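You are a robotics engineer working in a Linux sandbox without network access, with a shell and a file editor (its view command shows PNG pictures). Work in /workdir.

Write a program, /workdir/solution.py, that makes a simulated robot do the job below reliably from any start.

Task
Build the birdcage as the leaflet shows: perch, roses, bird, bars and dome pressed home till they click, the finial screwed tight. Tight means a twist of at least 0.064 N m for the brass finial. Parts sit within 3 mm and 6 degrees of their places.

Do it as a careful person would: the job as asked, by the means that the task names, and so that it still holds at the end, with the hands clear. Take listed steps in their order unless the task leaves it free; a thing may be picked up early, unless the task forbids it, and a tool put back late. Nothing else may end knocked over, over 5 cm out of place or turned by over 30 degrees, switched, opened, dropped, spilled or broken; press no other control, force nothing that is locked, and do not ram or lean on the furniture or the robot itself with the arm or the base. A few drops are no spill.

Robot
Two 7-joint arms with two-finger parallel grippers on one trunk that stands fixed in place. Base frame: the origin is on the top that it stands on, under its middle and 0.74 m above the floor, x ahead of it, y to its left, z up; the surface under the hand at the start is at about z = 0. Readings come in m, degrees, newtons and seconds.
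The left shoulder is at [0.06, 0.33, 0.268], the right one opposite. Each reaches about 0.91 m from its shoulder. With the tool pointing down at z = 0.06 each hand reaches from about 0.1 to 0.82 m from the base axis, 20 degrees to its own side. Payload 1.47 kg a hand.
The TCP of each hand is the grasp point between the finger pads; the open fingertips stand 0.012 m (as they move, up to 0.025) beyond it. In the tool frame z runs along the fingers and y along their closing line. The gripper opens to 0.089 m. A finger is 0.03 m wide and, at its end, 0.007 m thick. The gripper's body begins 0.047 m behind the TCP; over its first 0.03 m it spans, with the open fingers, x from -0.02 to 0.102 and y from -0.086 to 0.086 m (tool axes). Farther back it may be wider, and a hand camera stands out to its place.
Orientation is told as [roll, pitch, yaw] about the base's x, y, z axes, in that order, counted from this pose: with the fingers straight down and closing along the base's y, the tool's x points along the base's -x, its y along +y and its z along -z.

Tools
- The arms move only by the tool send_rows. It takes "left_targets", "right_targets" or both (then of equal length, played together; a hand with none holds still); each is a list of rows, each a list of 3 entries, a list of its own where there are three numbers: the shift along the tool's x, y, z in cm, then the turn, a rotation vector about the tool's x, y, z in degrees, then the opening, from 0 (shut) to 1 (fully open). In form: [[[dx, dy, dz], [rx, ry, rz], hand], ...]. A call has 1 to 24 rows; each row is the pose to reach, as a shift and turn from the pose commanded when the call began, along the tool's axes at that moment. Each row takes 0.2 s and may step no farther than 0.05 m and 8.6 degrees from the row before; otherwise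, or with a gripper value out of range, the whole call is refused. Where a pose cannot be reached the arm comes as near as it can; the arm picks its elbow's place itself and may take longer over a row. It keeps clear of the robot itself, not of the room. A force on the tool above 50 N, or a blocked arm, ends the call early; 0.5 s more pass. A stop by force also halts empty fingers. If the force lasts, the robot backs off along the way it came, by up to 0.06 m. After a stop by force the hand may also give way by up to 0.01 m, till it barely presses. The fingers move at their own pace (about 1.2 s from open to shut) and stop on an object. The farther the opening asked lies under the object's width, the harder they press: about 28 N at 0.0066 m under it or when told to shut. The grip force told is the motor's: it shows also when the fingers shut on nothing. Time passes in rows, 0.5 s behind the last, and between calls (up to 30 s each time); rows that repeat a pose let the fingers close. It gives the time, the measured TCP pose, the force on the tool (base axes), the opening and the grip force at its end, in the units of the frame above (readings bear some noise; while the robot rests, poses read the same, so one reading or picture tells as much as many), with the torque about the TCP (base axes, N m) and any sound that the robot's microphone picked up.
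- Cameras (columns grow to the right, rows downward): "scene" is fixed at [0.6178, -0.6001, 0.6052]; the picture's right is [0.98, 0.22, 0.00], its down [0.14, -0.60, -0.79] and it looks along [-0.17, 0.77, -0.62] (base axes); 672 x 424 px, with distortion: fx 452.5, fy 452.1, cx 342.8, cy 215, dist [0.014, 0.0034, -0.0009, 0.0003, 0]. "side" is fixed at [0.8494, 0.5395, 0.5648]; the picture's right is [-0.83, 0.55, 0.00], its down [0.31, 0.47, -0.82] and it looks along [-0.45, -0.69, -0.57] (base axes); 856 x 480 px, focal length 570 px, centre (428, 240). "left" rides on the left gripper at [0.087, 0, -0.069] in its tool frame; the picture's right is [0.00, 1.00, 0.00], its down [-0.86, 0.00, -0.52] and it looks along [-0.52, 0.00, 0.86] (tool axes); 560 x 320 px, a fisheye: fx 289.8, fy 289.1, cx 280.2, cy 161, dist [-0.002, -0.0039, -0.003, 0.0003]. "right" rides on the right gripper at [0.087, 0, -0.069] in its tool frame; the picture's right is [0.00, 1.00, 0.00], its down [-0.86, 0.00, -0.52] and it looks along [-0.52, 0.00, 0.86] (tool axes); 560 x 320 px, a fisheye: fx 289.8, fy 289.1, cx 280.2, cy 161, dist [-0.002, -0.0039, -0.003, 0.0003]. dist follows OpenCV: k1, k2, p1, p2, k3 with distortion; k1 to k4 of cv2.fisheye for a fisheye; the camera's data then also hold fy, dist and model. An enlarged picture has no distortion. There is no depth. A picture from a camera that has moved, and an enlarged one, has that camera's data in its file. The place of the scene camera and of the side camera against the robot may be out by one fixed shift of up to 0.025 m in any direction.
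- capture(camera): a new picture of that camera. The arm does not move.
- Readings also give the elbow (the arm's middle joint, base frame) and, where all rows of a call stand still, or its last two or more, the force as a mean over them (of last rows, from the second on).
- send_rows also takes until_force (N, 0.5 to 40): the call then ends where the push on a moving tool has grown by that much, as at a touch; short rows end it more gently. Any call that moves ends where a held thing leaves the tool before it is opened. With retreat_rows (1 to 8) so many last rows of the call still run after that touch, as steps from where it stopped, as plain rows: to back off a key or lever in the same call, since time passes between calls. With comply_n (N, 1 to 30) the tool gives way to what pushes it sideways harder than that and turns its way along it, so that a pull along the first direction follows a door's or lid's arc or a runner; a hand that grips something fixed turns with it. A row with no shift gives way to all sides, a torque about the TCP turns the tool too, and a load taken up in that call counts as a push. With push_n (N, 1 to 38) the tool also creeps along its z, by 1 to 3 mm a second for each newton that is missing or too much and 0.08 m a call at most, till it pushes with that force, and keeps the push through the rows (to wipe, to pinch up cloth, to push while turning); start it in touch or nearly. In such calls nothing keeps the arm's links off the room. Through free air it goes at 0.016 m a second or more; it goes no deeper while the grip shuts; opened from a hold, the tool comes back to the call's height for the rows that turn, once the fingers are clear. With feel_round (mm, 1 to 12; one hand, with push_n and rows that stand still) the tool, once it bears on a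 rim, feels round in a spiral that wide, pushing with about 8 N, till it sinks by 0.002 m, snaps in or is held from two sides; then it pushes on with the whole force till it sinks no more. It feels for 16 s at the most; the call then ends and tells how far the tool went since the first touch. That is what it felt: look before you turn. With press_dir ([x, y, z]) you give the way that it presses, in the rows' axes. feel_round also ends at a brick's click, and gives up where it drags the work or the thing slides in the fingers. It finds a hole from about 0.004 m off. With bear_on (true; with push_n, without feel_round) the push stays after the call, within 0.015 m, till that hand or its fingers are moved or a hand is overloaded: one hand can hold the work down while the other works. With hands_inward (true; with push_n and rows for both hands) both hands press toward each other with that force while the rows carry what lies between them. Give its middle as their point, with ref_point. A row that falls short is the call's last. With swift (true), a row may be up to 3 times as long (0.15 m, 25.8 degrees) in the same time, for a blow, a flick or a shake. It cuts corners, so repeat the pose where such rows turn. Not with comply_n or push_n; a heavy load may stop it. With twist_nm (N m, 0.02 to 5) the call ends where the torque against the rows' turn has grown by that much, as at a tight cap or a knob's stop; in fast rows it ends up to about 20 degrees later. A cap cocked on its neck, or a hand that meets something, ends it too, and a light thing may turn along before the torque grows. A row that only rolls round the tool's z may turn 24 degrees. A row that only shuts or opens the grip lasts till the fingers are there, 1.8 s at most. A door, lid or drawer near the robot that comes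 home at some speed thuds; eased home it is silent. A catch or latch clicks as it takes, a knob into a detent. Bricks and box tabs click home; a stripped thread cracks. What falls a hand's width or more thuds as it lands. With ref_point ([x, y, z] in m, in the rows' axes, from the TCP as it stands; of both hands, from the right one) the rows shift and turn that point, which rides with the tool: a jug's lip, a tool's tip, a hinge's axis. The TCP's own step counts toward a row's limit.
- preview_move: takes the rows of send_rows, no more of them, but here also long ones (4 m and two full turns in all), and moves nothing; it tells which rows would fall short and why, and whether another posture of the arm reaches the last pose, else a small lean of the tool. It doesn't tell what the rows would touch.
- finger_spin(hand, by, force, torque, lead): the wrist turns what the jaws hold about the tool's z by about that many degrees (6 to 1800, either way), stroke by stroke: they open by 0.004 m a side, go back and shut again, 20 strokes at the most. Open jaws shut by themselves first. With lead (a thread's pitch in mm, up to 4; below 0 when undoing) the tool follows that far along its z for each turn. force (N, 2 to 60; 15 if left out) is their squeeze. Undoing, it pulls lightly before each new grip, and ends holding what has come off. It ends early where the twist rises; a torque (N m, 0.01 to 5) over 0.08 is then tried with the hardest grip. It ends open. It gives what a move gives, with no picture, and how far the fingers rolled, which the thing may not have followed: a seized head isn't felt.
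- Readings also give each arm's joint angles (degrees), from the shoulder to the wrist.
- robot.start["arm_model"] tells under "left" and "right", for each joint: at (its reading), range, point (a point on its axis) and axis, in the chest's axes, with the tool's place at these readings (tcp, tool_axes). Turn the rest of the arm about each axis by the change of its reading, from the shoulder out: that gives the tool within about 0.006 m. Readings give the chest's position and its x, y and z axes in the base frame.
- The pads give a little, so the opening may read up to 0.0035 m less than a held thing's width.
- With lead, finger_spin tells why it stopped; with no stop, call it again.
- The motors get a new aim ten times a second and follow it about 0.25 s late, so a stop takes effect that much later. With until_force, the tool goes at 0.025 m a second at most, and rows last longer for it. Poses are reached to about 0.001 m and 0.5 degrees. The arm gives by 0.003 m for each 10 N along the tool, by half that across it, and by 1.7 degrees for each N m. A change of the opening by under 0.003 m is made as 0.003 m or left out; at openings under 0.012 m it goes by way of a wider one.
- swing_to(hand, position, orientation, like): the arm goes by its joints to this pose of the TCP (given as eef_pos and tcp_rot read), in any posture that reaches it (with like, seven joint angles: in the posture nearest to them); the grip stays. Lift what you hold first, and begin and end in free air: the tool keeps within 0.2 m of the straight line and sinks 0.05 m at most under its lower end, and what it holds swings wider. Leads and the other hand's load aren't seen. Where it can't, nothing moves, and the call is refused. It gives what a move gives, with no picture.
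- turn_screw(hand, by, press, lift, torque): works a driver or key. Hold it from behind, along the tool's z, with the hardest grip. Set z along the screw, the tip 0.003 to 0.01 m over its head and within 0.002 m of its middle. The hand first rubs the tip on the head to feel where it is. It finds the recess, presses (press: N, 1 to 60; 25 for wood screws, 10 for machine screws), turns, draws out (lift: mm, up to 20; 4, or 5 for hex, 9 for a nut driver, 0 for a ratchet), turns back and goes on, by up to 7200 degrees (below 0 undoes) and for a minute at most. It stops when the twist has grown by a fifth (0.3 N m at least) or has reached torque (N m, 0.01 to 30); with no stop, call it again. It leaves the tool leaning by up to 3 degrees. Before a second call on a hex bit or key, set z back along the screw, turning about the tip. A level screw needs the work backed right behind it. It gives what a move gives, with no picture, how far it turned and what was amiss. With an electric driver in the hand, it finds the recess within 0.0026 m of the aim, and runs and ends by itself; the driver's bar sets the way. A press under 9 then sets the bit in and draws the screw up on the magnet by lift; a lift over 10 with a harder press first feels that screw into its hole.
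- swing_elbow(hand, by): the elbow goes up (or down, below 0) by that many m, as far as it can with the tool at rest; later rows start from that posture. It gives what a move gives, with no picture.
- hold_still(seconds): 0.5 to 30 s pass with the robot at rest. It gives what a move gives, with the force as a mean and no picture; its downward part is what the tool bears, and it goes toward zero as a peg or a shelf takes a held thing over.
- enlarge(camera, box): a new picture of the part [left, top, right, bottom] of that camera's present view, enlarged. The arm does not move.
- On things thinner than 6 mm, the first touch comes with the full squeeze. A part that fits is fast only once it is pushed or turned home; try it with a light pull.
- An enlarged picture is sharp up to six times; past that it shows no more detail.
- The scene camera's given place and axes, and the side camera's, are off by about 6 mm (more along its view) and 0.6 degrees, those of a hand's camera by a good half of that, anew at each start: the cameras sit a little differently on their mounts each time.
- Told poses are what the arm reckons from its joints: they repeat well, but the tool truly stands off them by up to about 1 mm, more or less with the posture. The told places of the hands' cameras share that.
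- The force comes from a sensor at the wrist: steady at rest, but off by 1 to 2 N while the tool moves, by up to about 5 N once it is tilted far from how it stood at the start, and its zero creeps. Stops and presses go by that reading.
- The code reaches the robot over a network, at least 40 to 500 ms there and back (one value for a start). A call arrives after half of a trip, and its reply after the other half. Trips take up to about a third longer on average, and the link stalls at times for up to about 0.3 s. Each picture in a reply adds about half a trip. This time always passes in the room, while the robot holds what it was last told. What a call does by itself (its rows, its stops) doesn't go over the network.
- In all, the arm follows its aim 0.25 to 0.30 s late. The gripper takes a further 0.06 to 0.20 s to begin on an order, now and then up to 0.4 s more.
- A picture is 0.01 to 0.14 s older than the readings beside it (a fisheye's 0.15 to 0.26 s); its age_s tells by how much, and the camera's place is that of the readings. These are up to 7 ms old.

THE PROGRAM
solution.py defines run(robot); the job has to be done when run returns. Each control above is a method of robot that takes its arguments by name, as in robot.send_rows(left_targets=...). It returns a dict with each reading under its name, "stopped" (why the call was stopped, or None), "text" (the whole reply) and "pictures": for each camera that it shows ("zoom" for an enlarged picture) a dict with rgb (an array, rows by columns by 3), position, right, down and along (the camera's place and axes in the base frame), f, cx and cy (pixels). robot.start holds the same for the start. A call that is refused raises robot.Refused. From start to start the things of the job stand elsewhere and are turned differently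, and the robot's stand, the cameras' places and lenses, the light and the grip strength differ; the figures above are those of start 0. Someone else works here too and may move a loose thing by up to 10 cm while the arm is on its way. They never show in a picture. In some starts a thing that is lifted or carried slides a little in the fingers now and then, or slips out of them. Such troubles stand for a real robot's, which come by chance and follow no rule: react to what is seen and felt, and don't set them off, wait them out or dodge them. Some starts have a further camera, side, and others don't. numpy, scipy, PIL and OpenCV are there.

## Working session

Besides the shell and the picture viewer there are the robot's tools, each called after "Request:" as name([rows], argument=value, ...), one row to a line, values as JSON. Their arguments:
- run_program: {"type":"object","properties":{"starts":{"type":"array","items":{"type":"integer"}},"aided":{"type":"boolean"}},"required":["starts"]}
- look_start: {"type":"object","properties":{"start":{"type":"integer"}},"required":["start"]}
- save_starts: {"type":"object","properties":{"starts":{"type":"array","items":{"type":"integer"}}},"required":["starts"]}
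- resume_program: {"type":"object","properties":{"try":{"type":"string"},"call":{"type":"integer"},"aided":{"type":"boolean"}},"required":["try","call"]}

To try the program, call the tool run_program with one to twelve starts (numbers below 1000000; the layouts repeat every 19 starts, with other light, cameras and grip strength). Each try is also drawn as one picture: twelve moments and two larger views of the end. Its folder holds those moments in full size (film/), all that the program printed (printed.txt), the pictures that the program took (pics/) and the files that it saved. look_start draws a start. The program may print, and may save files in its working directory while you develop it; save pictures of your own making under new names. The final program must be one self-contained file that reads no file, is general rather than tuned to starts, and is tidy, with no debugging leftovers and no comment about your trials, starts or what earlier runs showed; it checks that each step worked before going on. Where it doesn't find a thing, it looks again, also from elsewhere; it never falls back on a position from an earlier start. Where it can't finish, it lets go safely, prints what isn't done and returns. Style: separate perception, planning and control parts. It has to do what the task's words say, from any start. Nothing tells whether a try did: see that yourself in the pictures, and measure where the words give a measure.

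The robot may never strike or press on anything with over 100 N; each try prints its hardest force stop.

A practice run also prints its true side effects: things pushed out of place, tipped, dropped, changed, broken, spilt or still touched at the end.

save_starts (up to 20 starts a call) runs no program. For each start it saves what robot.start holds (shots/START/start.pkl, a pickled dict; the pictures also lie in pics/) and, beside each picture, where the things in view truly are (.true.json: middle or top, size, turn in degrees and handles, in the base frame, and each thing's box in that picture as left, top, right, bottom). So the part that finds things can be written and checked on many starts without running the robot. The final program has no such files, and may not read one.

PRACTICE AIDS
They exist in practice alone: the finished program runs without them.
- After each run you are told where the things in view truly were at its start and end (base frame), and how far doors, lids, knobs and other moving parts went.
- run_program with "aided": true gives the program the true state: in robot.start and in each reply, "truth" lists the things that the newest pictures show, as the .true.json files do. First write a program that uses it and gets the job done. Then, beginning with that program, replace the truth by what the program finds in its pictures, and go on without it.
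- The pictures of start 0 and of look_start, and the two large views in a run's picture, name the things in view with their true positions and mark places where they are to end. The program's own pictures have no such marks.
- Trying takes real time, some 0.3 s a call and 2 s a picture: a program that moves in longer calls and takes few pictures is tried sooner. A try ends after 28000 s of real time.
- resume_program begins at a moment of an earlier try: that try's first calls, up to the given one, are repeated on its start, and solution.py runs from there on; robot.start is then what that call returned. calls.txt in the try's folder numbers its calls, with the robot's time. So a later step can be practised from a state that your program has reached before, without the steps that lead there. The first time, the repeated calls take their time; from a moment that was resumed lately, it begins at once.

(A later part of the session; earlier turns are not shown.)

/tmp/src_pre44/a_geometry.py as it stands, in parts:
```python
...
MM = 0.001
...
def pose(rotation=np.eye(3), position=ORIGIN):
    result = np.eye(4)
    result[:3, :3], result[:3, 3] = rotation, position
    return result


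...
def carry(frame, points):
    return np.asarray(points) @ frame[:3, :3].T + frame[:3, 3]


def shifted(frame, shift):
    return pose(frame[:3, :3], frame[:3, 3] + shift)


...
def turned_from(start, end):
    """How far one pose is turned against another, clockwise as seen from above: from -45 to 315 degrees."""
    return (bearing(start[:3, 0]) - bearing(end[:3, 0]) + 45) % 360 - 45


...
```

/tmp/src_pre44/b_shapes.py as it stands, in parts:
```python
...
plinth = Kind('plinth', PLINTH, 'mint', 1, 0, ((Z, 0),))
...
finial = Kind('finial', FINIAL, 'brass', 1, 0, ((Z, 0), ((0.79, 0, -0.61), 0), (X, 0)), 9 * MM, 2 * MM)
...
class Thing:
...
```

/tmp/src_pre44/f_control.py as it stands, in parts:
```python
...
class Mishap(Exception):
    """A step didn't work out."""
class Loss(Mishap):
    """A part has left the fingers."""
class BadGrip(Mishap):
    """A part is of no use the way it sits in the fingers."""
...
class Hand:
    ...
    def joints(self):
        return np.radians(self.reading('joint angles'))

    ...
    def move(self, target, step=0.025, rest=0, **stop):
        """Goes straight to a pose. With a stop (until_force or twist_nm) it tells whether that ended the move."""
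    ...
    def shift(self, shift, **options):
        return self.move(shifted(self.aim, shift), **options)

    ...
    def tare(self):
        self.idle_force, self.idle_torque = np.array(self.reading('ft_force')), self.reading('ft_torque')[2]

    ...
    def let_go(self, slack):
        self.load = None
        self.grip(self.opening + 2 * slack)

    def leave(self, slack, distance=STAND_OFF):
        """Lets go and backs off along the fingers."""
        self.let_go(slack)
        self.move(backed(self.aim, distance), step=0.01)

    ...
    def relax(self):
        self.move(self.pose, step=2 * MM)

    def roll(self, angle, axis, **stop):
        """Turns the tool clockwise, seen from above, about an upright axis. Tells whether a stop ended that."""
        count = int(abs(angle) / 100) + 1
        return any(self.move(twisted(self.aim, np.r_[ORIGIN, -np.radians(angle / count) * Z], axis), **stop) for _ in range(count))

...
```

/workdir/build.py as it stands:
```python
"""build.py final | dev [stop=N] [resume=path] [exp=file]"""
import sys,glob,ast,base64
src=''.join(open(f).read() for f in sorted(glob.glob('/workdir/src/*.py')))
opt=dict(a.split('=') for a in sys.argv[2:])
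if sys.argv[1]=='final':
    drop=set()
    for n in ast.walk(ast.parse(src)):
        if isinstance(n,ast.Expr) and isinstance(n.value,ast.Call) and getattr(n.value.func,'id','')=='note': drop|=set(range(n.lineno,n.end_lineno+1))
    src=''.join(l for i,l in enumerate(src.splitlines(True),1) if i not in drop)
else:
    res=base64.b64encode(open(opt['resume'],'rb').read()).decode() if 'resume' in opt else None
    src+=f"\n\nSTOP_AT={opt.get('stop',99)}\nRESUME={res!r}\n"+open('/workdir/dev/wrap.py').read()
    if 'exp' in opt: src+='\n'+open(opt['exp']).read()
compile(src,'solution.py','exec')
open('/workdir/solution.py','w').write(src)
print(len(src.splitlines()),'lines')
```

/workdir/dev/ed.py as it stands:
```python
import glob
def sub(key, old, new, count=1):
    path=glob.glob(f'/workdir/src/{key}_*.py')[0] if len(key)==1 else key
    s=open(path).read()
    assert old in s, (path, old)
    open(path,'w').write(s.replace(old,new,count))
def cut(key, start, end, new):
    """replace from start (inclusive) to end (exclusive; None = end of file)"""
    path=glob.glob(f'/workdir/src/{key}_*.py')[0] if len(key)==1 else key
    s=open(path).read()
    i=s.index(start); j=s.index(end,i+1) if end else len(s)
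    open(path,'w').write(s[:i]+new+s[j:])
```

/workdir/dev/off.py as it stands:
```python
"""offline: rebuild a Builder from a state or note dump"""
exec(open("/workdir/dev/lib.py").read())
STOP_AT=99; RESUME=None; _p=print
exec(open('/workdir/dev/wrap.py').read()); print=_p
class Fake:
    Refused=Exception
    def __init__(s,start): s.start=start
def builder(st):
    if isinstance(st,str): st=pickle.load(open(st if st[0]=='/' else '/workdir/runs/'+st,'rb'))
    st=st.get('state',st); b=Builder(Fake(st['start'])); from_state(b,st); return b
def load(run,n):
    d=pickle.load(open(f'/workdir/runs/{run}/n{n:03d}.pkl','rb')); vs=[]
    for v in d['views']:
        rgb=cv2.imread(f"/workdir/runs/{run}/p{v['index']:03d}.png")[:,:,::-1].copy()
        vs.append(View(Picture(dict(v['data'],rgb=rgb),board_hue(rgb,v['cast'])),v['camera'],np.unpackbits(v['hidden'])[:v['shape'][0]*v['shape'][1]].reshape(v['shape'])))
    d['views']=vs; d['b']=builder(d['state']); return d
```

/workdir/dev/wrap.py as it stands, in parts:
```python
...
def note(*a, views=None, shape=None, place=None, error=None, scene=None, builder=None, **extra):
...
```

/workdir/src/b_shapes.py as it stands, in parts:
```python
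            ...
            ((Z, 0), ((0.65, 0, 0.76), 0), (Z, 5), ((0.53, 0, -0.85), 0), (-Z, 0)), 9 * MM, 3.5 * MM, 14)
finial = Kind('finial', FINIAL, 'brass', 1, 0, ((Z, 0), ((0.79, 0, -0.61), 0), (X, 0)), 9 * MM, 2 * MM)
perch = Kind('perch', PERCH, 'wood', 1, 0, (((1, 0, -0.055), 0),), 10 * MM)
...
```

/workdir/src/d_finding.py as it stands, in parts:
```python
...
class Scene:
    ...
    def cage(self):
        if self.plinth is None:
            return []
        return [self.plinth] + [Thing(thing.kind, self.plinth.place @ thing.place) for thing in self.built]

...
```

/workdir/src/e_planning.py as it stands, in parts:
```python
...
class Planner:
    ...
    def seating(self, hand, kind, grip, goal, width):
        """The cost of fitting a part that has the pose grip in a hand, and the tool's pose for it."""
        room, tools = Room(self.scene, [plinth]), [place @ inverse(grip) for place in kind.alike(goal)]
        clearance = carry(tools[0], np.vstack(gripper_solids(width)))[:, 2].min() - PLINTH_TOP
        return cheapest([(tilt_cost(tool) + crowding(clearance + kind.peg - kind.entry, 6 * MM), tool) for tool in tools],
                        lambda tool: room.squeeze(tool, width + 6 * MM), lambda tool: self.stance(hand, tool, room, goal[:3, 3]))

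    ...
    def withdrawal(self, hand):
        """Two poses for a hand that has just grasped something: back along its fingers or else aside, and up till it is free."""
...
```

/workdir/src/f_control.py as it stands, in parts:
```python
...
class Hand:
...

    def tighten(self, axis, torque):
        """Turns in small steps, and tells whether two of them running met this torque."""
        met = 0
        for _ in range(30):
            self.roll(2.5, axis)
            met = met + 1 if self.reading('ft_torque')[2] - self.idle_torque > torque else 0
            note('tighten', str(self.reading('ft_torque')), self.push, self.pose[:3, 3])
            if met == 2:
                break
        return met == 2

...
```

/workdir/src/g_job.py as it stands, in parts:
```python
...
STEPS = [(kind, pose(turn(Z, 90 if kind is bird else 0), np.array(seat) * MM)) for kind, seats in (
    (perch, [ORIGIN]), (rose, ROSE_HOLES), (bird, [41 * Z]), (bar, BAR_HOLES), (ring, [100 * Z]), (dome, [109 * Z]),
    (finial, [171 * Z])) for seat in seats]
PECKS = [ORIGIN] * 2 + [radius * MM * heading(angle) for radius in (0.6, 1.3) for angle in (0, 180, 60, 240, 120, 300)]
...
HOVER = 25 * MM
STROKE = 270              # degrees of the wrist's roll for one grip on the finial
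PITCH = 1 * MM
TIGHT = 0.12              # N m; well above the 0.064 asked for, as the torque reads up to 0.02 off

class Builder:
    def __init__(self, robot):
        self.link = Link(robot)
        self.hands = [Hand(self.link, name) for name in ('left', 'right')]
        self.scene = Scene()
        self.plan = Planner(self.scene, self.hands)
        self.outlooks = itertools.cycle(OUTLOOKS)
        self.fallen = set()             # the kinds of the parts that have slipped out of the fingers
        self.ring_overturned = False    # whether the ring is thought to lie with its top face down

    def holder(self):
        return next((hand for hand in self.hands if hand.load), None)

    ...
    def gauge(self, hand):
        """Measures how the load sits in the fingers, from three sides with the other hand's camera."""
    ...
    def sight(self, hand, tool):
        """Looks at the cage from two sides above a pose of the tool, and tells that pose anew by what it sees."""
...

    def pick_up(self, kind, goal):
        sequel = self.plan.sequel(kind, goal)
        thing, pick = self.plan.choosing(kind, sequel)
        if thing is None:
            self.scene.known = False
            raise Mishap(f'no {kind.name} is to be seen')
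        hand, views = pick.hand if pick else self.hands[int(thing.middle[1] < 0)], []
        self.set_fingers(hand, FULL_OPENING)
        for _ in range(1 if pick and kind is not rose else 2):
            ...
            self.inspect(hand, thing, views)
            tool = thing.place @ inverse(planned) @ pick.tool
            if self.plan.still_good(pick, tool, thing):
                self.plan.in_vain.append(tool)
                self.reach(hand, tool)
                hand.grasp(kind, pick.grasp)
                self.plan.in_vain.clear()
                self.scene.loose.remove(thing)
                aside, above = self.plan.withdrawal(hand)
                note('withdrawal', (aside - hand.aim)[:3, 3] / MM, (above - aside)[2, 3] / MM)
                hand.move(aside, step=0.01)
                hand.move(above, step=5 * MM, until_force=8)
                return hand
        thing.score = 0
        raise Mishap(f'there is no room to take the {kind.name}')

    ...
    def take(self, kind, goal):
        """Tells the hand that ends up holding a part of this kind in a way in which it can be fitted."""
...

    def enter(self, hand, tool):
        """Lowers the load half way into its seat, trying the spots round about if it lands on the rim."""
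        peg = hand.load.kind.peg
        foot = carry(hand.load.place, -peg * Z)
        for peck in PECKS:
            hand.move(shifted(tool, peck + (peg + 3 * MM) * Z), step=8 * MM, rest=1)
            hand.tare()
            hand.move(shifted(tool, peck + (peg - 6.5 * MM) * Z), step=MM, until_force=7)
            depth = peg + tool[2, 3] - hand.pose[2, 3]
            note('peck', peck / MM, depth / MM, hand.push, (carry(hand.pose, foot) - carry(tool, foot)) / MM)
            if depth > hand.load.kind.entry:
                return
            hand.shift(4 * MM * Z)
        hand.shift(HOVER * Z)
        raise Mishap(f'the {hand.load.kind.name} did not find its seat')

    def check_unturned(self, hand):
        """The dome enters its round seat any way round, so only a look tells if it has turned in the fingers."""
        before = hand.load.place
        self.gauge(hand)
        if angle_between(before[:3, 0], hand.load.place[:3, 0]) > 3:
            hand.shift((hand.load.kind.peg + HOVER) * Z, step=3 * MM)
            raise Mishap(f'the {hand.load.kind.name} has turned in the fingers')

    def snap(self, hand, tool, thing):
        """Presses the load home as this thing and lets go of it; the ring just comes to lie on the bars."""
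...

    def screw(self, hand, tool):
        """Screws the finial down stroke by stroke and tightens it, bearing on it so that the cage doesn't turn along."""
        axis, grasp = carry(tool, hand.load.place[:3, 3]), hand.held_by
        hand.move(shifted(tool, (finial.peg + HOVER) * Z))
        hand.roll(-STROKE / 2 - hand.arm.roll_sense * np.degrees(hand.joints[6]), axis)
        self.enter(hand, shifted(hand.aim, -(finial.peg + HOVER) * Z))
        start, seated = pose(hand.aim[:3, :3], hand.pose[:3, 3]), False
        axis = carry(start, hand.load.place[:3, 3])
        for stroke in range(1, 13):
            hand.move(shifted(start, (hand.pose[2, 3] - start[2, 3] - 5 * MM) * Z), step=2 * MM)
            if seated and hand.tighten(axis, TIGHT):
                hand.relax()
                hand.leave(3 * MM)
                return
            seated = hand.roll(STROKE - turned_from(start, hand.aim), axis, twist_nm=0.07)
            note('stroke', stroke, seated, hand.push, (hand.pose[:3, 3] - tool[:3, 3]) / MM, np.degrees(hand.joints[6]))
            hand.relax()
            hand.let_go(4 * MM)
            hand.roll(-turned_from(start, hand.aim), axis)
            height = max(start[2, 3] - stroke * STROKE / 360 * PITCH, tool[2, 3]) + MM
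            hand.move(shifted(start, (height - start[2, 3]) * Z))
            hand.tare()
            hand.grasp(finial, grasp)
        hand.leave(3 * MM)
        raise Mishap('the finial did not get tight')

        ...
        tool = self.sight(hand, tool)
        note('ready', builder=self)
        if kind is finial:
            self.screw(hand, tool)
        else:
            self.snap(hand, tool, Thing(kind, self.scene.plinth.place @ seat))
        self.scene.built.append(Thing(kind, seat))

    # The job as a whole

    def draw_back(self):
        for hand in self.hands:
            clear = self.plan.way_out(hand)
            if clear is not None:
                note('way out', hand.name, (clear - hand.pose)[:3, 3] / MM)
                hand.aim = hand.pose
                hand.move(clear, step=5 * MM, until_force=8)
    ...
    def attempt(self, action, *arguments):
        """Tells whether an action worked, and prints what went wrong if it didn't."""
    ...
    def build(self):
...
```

```bash
cd /workdir; PYTHONPATH=dev python3 - <<'EOF'
from ed import *
cut('g','    def enter(self, hand, tool):','    def check_unturned','''    def touch_down(self, hand, tool):
        """Lowers the load, gently and half way at most, into the seat that it fills with the tool at this pose."""
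        hand.move(shifted(tool, (hand.load.kind.peg + 3 * MM) * Z), step=8 * MM, rest=1)
        hand.tare()
        hand.move(shifted(tool, (hand.load.kind.peg - 6.5 * MM) * Z), step=MM, until_force=7)

    def enter(self, hand, tool):
        """Gets the load into its seat, trying the spots round about if it lands on the rim."""
        kind = hand.load.kind
        for peck in PECKS:
            self.touch_down(hand, shifted(tool, peck))
            depth = kind.peg + tool[2, 3] - hand.pose[2, 3]
            note('peck', peck / MM, depth / MM, hand.push, (hand.pose - tool)[:3, 3] / MM)
            if depth > kind.entry or self.link.clicked:
                return
            hand.shift(4 * MM * Z)
        hand.shift(HOVER * Z)
        raise Mishap(f'the {kind.name} did not find its seat')

''')
cut('g','    def screw(self, hand, tool):','    # The job as a whole','''    def screw(self, hand, lowest):
        """Screws the finial down stroke by stroke and tightens it, bearing on it so that the cage doesn't turn along."""
        start, grasp, seated = pose(hand.aim[:3, :3], hand.pose[:3, 3]), hand.held_by, False
        axis = carry(start, hand.load.place[:3, 3])
        note('start', (start[2, 3] - lowest) / MM, hand.push)
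        for stroke in range(1, 13):
            hand.move(shifted(start, (hand.pose[2, 3] - start[2, 3] - 5 * MM) * Z), step=2 * MM)
            if seated and hand.tighten(axis, TIGHT):
                hand.relax()
                hand.leave(3 * MM)
                return
            before = hand.pose[2, 3]
            seated = hand.roll(STROKE - turned_from(start, hand.aim), axis, twist_nm=0.07)
            note('stroke', stroke, seated, hand.push, (before - hand.pose[2, 3]) / MM, (hand.pose[2, 3] - lowest) / MM, np.degrees(hand.joints[6]))
            if stroke == 1 and not seated and before - hand.pose[2, 3] < 0.3 * PITCH:
                hand.shift((finial.peg + HOVER) * Z, step=3 * MM)
                raise Mishap('the finial did not catch its thread')
            hand.relax()
            hand.let_go(4 * MM)
            hand.roll(-turned_from(start, hand.aim), axis)
            height = max(start[2, 3] - stroke * STROKE / 360 * PITCH, lowest) + MM
            hand.move(shifted(start, (height - start[2, 3]) * Z))
            hand.tare()
            hand.grasp(finial, grasp)
        hand.leave(3 * MM)
        raise Mishap('the finial did not get tight')

    def screw_on(self, hand, tool):
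        """Sets the finial on its stud, with the wrist rolled back, and screws it tight."""
        hand.move(shifted(tool, (finial.peg + HOVER) * Z))
        hand.roll_back(STROKE / 2, carry(tool, hand.load.place[:3, 3]))
        self.touch_down(hand, shifted(hand.aim, -(finial.peg + HOVER) * Z))
        self.screw(hand, tool[2, 3])

    def screw_further(self, hand, goal):
        """Goes on with a finial that was grasped on its stud."""
        place, grasp = hand.pose @ hand.load.place, hand.held_by
        hand.let_go(4 * MM)
        hand.roll_back(STROKE / 2, place[:3, 3])
        hand.tare()
        hand.grasp(finial, grasp)
        self.screw(hand, hand.pose[2, 3] + goal[2, 3] - place[2, 3])

    def aim(self, hand, seat):
        """The pose of the tool at which its load is home, by a look at the load and one at the cage."""
        self.gauge(hand)
        _, tool = self.plan.seating(hand, hand.load.kind, hand.load.place, self.scene.plinth.place @ seat, hand.opening)
        if tool is None:
            raise BadGrip(f'there is no room to fit the {hand.load.kind.name}')
        tool = self.sight(hand, tool)
        note('ready', builder=self)
        return tool

    def fit_part(self, kind, seat):
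        goal = self.scene.plinth.place @ seat
        hand = self.take(kind, goal)
        if on_stud(hand, goal):
            self.screw_further(hand, goal)
        elif kind is finial:
            self.screw_on(hand, self.aim(hand, seat))
        else:
            self.snap(hand, self.aim(hand, seat), Thing(kind, self.scene.plinth.place @ seat))
        self.scene.built.append(Thing(kind, seat))

''')
sub('g','''class Builder:
''','''def on_stud(hand, goal):
    """Whether a hand holds the finial on its stud, where lifting it would take the dome along."""
    return hand.load.kind is finial and np.linalg.norm((hand.pose @ hand.load.place - goal)[:3, 3]) < 12 * MM


class Builder:
''')
sub('g',"""                aside, above = self.plan.withdrawal(hand)
                note('withdrawal', (aside - hand.aim)[:3, 3] / MM, (above - aside)[2, 3] / MM)
                hand.move(aside, step=0.01)
                hand.move(above, step=5 * MM, until_force=8)
                return hand
""","""                if not on_stud(hand, goal):
                    self.withdraw(hand)
                return hand
""")
sub('g',"""    def pick_up(self, kind, goal):""","""    def withdraw(self, hand):
        aside, above = self.plan.withdrawal(hand)
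        note('withdrawal', (aside - hand.aim)[:3, 3] / MM, (above - aside)[2, 3] / MM)
        hand.move(aside, step=0.01)
        hand.move(above, step=5 * MM, until_force=8)

    def pick_up(self, kind, goal):""")
sub('f','''    def tighten(self, axis, torque):''','''    def roll_back(self, angle, axis):
        """Turns the tool about an upright axis till the wrist stands this far before the middle of its range."""
        self.roll(-angle - self.arm.roll_sense * np.degrees(self.joints[6]), axis)

    def tighten(self, axis, torque):''')
sub('b',"(X, 0)), 9 * MM, 2 * MM)","(X, 0)), 9 * MM)")
EOF
cat > dev/x4.py <<'EOF'
def experiment(b):
    hand = b.holder(); kind, seat = STEPS[len(b.scene.built)]
    goal = (b.scene.plinth.place @ seat)[:3, 3]
    tool = shifted(hand.aim, goal - carry(hand.aim, hand.load.place[:3, 3]))
    b.attempt(b.screw_on, hand, shifted(tool, 6 * MM * Y))
    def drop():
        tool = b.aim(hand, seat)
        hand.move(shifted(tool, 20 * MM * Z))
        hand.leave(6 * MM, 0)
        raise Loss('the finial was dropped on purpose')
    b.attempt(drop)
    b.build()
EOF
python3 build.py dev resume=runs/042_start150/state_0842.pkl exp=dev/x4.py; grep -c . /tmp/fuzz1.txt; grep -c CRASH /tmp/fuzz1.txt; sort -k6 -n -t' ' /tmp/fuzz1.txt | awk '{print $NF, $0}' | sort -n | tail -4
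```

```text
2488 lines
81
0
43 38 finial [ 0.27 -0.27] True 43
50 23 rose [ 0.35 -0.07] True 50
57 55 rose [0.41 0.09] True 57
86 14 rose [ 0.33 -0.09] True 86
```

Request:
resume_program(try="042_start150", call=842)

```text
start 150: the program ran to its end; ended at 1734 s after 183 calls; force stops 0; side effects: none; picture: runs/049_start150/film.png
truly, at the start (base frame, m): green cage ring middle [0.475, -0.205, 0.024], turned 90.0 degrees; turned perch middle [0.513, 0.001, 0.019], turned 148.0 degrees; china bluebird middle [0.537, -0.046, 0.021], turned -174.0 degrees; mauve paper rose middle [0.525, 0.054, 0.026], turned 90.0 degrees; mauve paper rose middle [0.55, 0.136, 0.022], turned 57.0 degrees; cage bar middle [0.345, -0.125, 0.076], turned 90.0 degrees; cage bar middle [0.345, -0.17, 0.076], turned 90.0 degrees; cage bar middle [0.345, -0.215, 0.076], turned 90.0 degrees; cage bar middle [0.345, -0.26, 0.076], turned 90.0 degrees; cage bar middle [0.345, 0.125, 0.076], turned 90.0 degrees; cage bar middle [0.345, 0.17, 0.076], turned 90.0 degrees; cage bar middle [0.345, 0.215, 0.076], turned 90.0 degrees; cage bar middle [0.345, 0.26, 0.076], turned 90.0 degrees; wire dome middle [0.453, 0.151, 0.05], turned 162.0 degrees; brass finial middle [0.295, 0.275, 0.025], turned 79.0 degrees; birdcage leaflet middle [0.178, -0.027, 0.133], turned 90.0 degrees
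truly, at the end (base frame, m): green cage ring middle [0.379, -0.001, 0.133], turned -49.0 degrees; turned perch middle [0.379, -0.001, 0.043], turned 104.0 degrees; china bluebird middle [0.379, 0.001, 0.079], turned 86.0 degrees; mauve paper rose middle [0.401, 0.019, 0.03], turned -168.0 degrees; mauve paper rose middle [0.397, -0.023, 0.03], turned -36.0 degrees; cage bar middle [0.396, -0.05, 0.077], turned -1.0 degrees; cage bar middle [0.356, -0.048, 0.077], turned 104.0 degrees; cage bar middle [0.362, 0.048, 0.077], turned -30.0 degrees; cage bar middle [0.426, -0.024, 0.077], turned 76.0 degrees; cage bar middle [0.33, -0.019, 0.077], turned 81.0 degrees; cage bar middle [0.428, 0.016, 0.077], turned -111.0 degrees; cage bar middle [0.401, 0.046, 0.077], turned -89.0 degrees; cage bar middle [0.332, 0.021, 0.077], turned 56.0 degrees; wire dome middle [0.379, -0.001, 0.169], turned -4.0 degrees; brass finial middle [0.379, -0.001, 0.213], turned 176.0 degrees
The finial did not catch its thread.
The finial was dropped on purpose.
The birdcage is built.
built 15 time 1734 cpu 13 MB 302
```

```bash
cd /workdir; W=170 ./L 049_start150 | grep -v "grasp 0" | cut -c1-130 | awk '{$2="";$3=""; print}'
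```

```text
0   limits (-1, -1) (-1, -1) (-1, -1) 4.12.0
846   start 9.201 [0.3 0. 0.9]
850   stroke 1 False [ 0.9 -0.2 7.4] -0.1 9.201 -134.6
851  
851   PRINT The finial did not catch its thread.
865   gauge finial 0.9309777 [ 1.47 0.36 0.02 -0.74 0.67 -0.24] [-0.603 0.0022 -0.234 -0.0035 -0.0213 0.0012] [001]
873   sight 0.5868071 [-1.1 0.47 0.32 -0. -0.1 -0.28] [002]
873   ready
875  
875   PRINT The finial was dropped on purpose.
875   step 14
907   survey [003]
907   step 14 surveyed
912   inspect finial True 0.6512 [ 0.3775 -0.0007 0.2176] [-0.0004 -0.0003 1. ] [004]
912   pick left 0 True [ 0.3775 -0.0007 0.233 ] [ 0.0004 0.0003 -1. ] 0.036
916   inspect finial True 0.6512 [ 0.3777 -0.001 0.2184] [ 0.0003 -0.0019 1. ] [005]
924   start 5.895 [-0.3 0.2 -0.2]
928   stroke 1 False [-1.5 1. 6.2] 1 4.895 -134.9
939   stroke 2 False [-1.2 0.9 6.6] 0.9 4.995 -135.2
950   stroke 3 False [-1. 1.1 6.4] 1.3 4.395 -135.3
961   stroke 4 False [-1.4 1.1 6.8] 1 4.195 -135.5
972   stroke 5 False [-1.8 1.4 6.1] 1.2 3.395 -135.1
983   stroke 6 False [-0.7 0.3 4.1] 1.2 2.195 -135.3
994   stroke 7 False [-2. 0.9 7.3] 1.2 1.795 -135.6
1005   send_rows stopped in row 15 (left hand): the torque grew by the amount asked; the commanded pose is now the measure
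1005   stroke 8 True [0.3 0. 0.6] 1.1 0.9947 -125.6
1013   tighten [0.04, 0.05, 0.01] [-0.7 0. 7.5] [ 0.3788 -0.0007 0.2287]
1014   tighten [0.03, 0.07, 0.04] [0. 0.5 7.7] [ 0.3787 -0.0008 0.2285]
1015   tighten [0.1, 0.04, 0.09] [-0.3 0.4 7.7] [ 0.379 -0.0008 0.2282]
1016   tighten [-0.04, 0.01, 0.09] [-1.1 -0.2 6.3] [ 0.3791 -0.0008 0.2282]
1017   tighten [0.03, -0.04, 0.1] [-0.7 -0.3 5.9] [ 0.3791 -0.0007 0.2281]
1018   tighten [-0.02, -0.05, 0.11] [-0.1 0.8 6.2] [ 0.3791 -0.001 0.2281]
1019   tighten [0.03, 0.07, 0.1] [ 0.8 -0.2 5.9] [ 0.3789 -0.0009 0.228 ]
1020   tighten [0.02, -0.02, 0.17] [ 0. -0.2 6. ] [ 0.3794 -0.0008 0.228 ]
1021   tighten [-0.01, 0.01, 0.21] [0.2 0.1 6.2] [ 0.3792 -0.0009 0.2279]
1025   PRINT The birdcage is built.
1025   PRINT built 15 time 1734 cpu 13 MB 302
```

```bash
cd /workdir; pkill -f t65.py; rm -rf /tmp/src_050; cp -r src /tmp/src_050; python3 build.py dev; df -h /workdir | tail -1
```

```text
2475 lines
/dev/vda        252G   18G   64G  23% /
```

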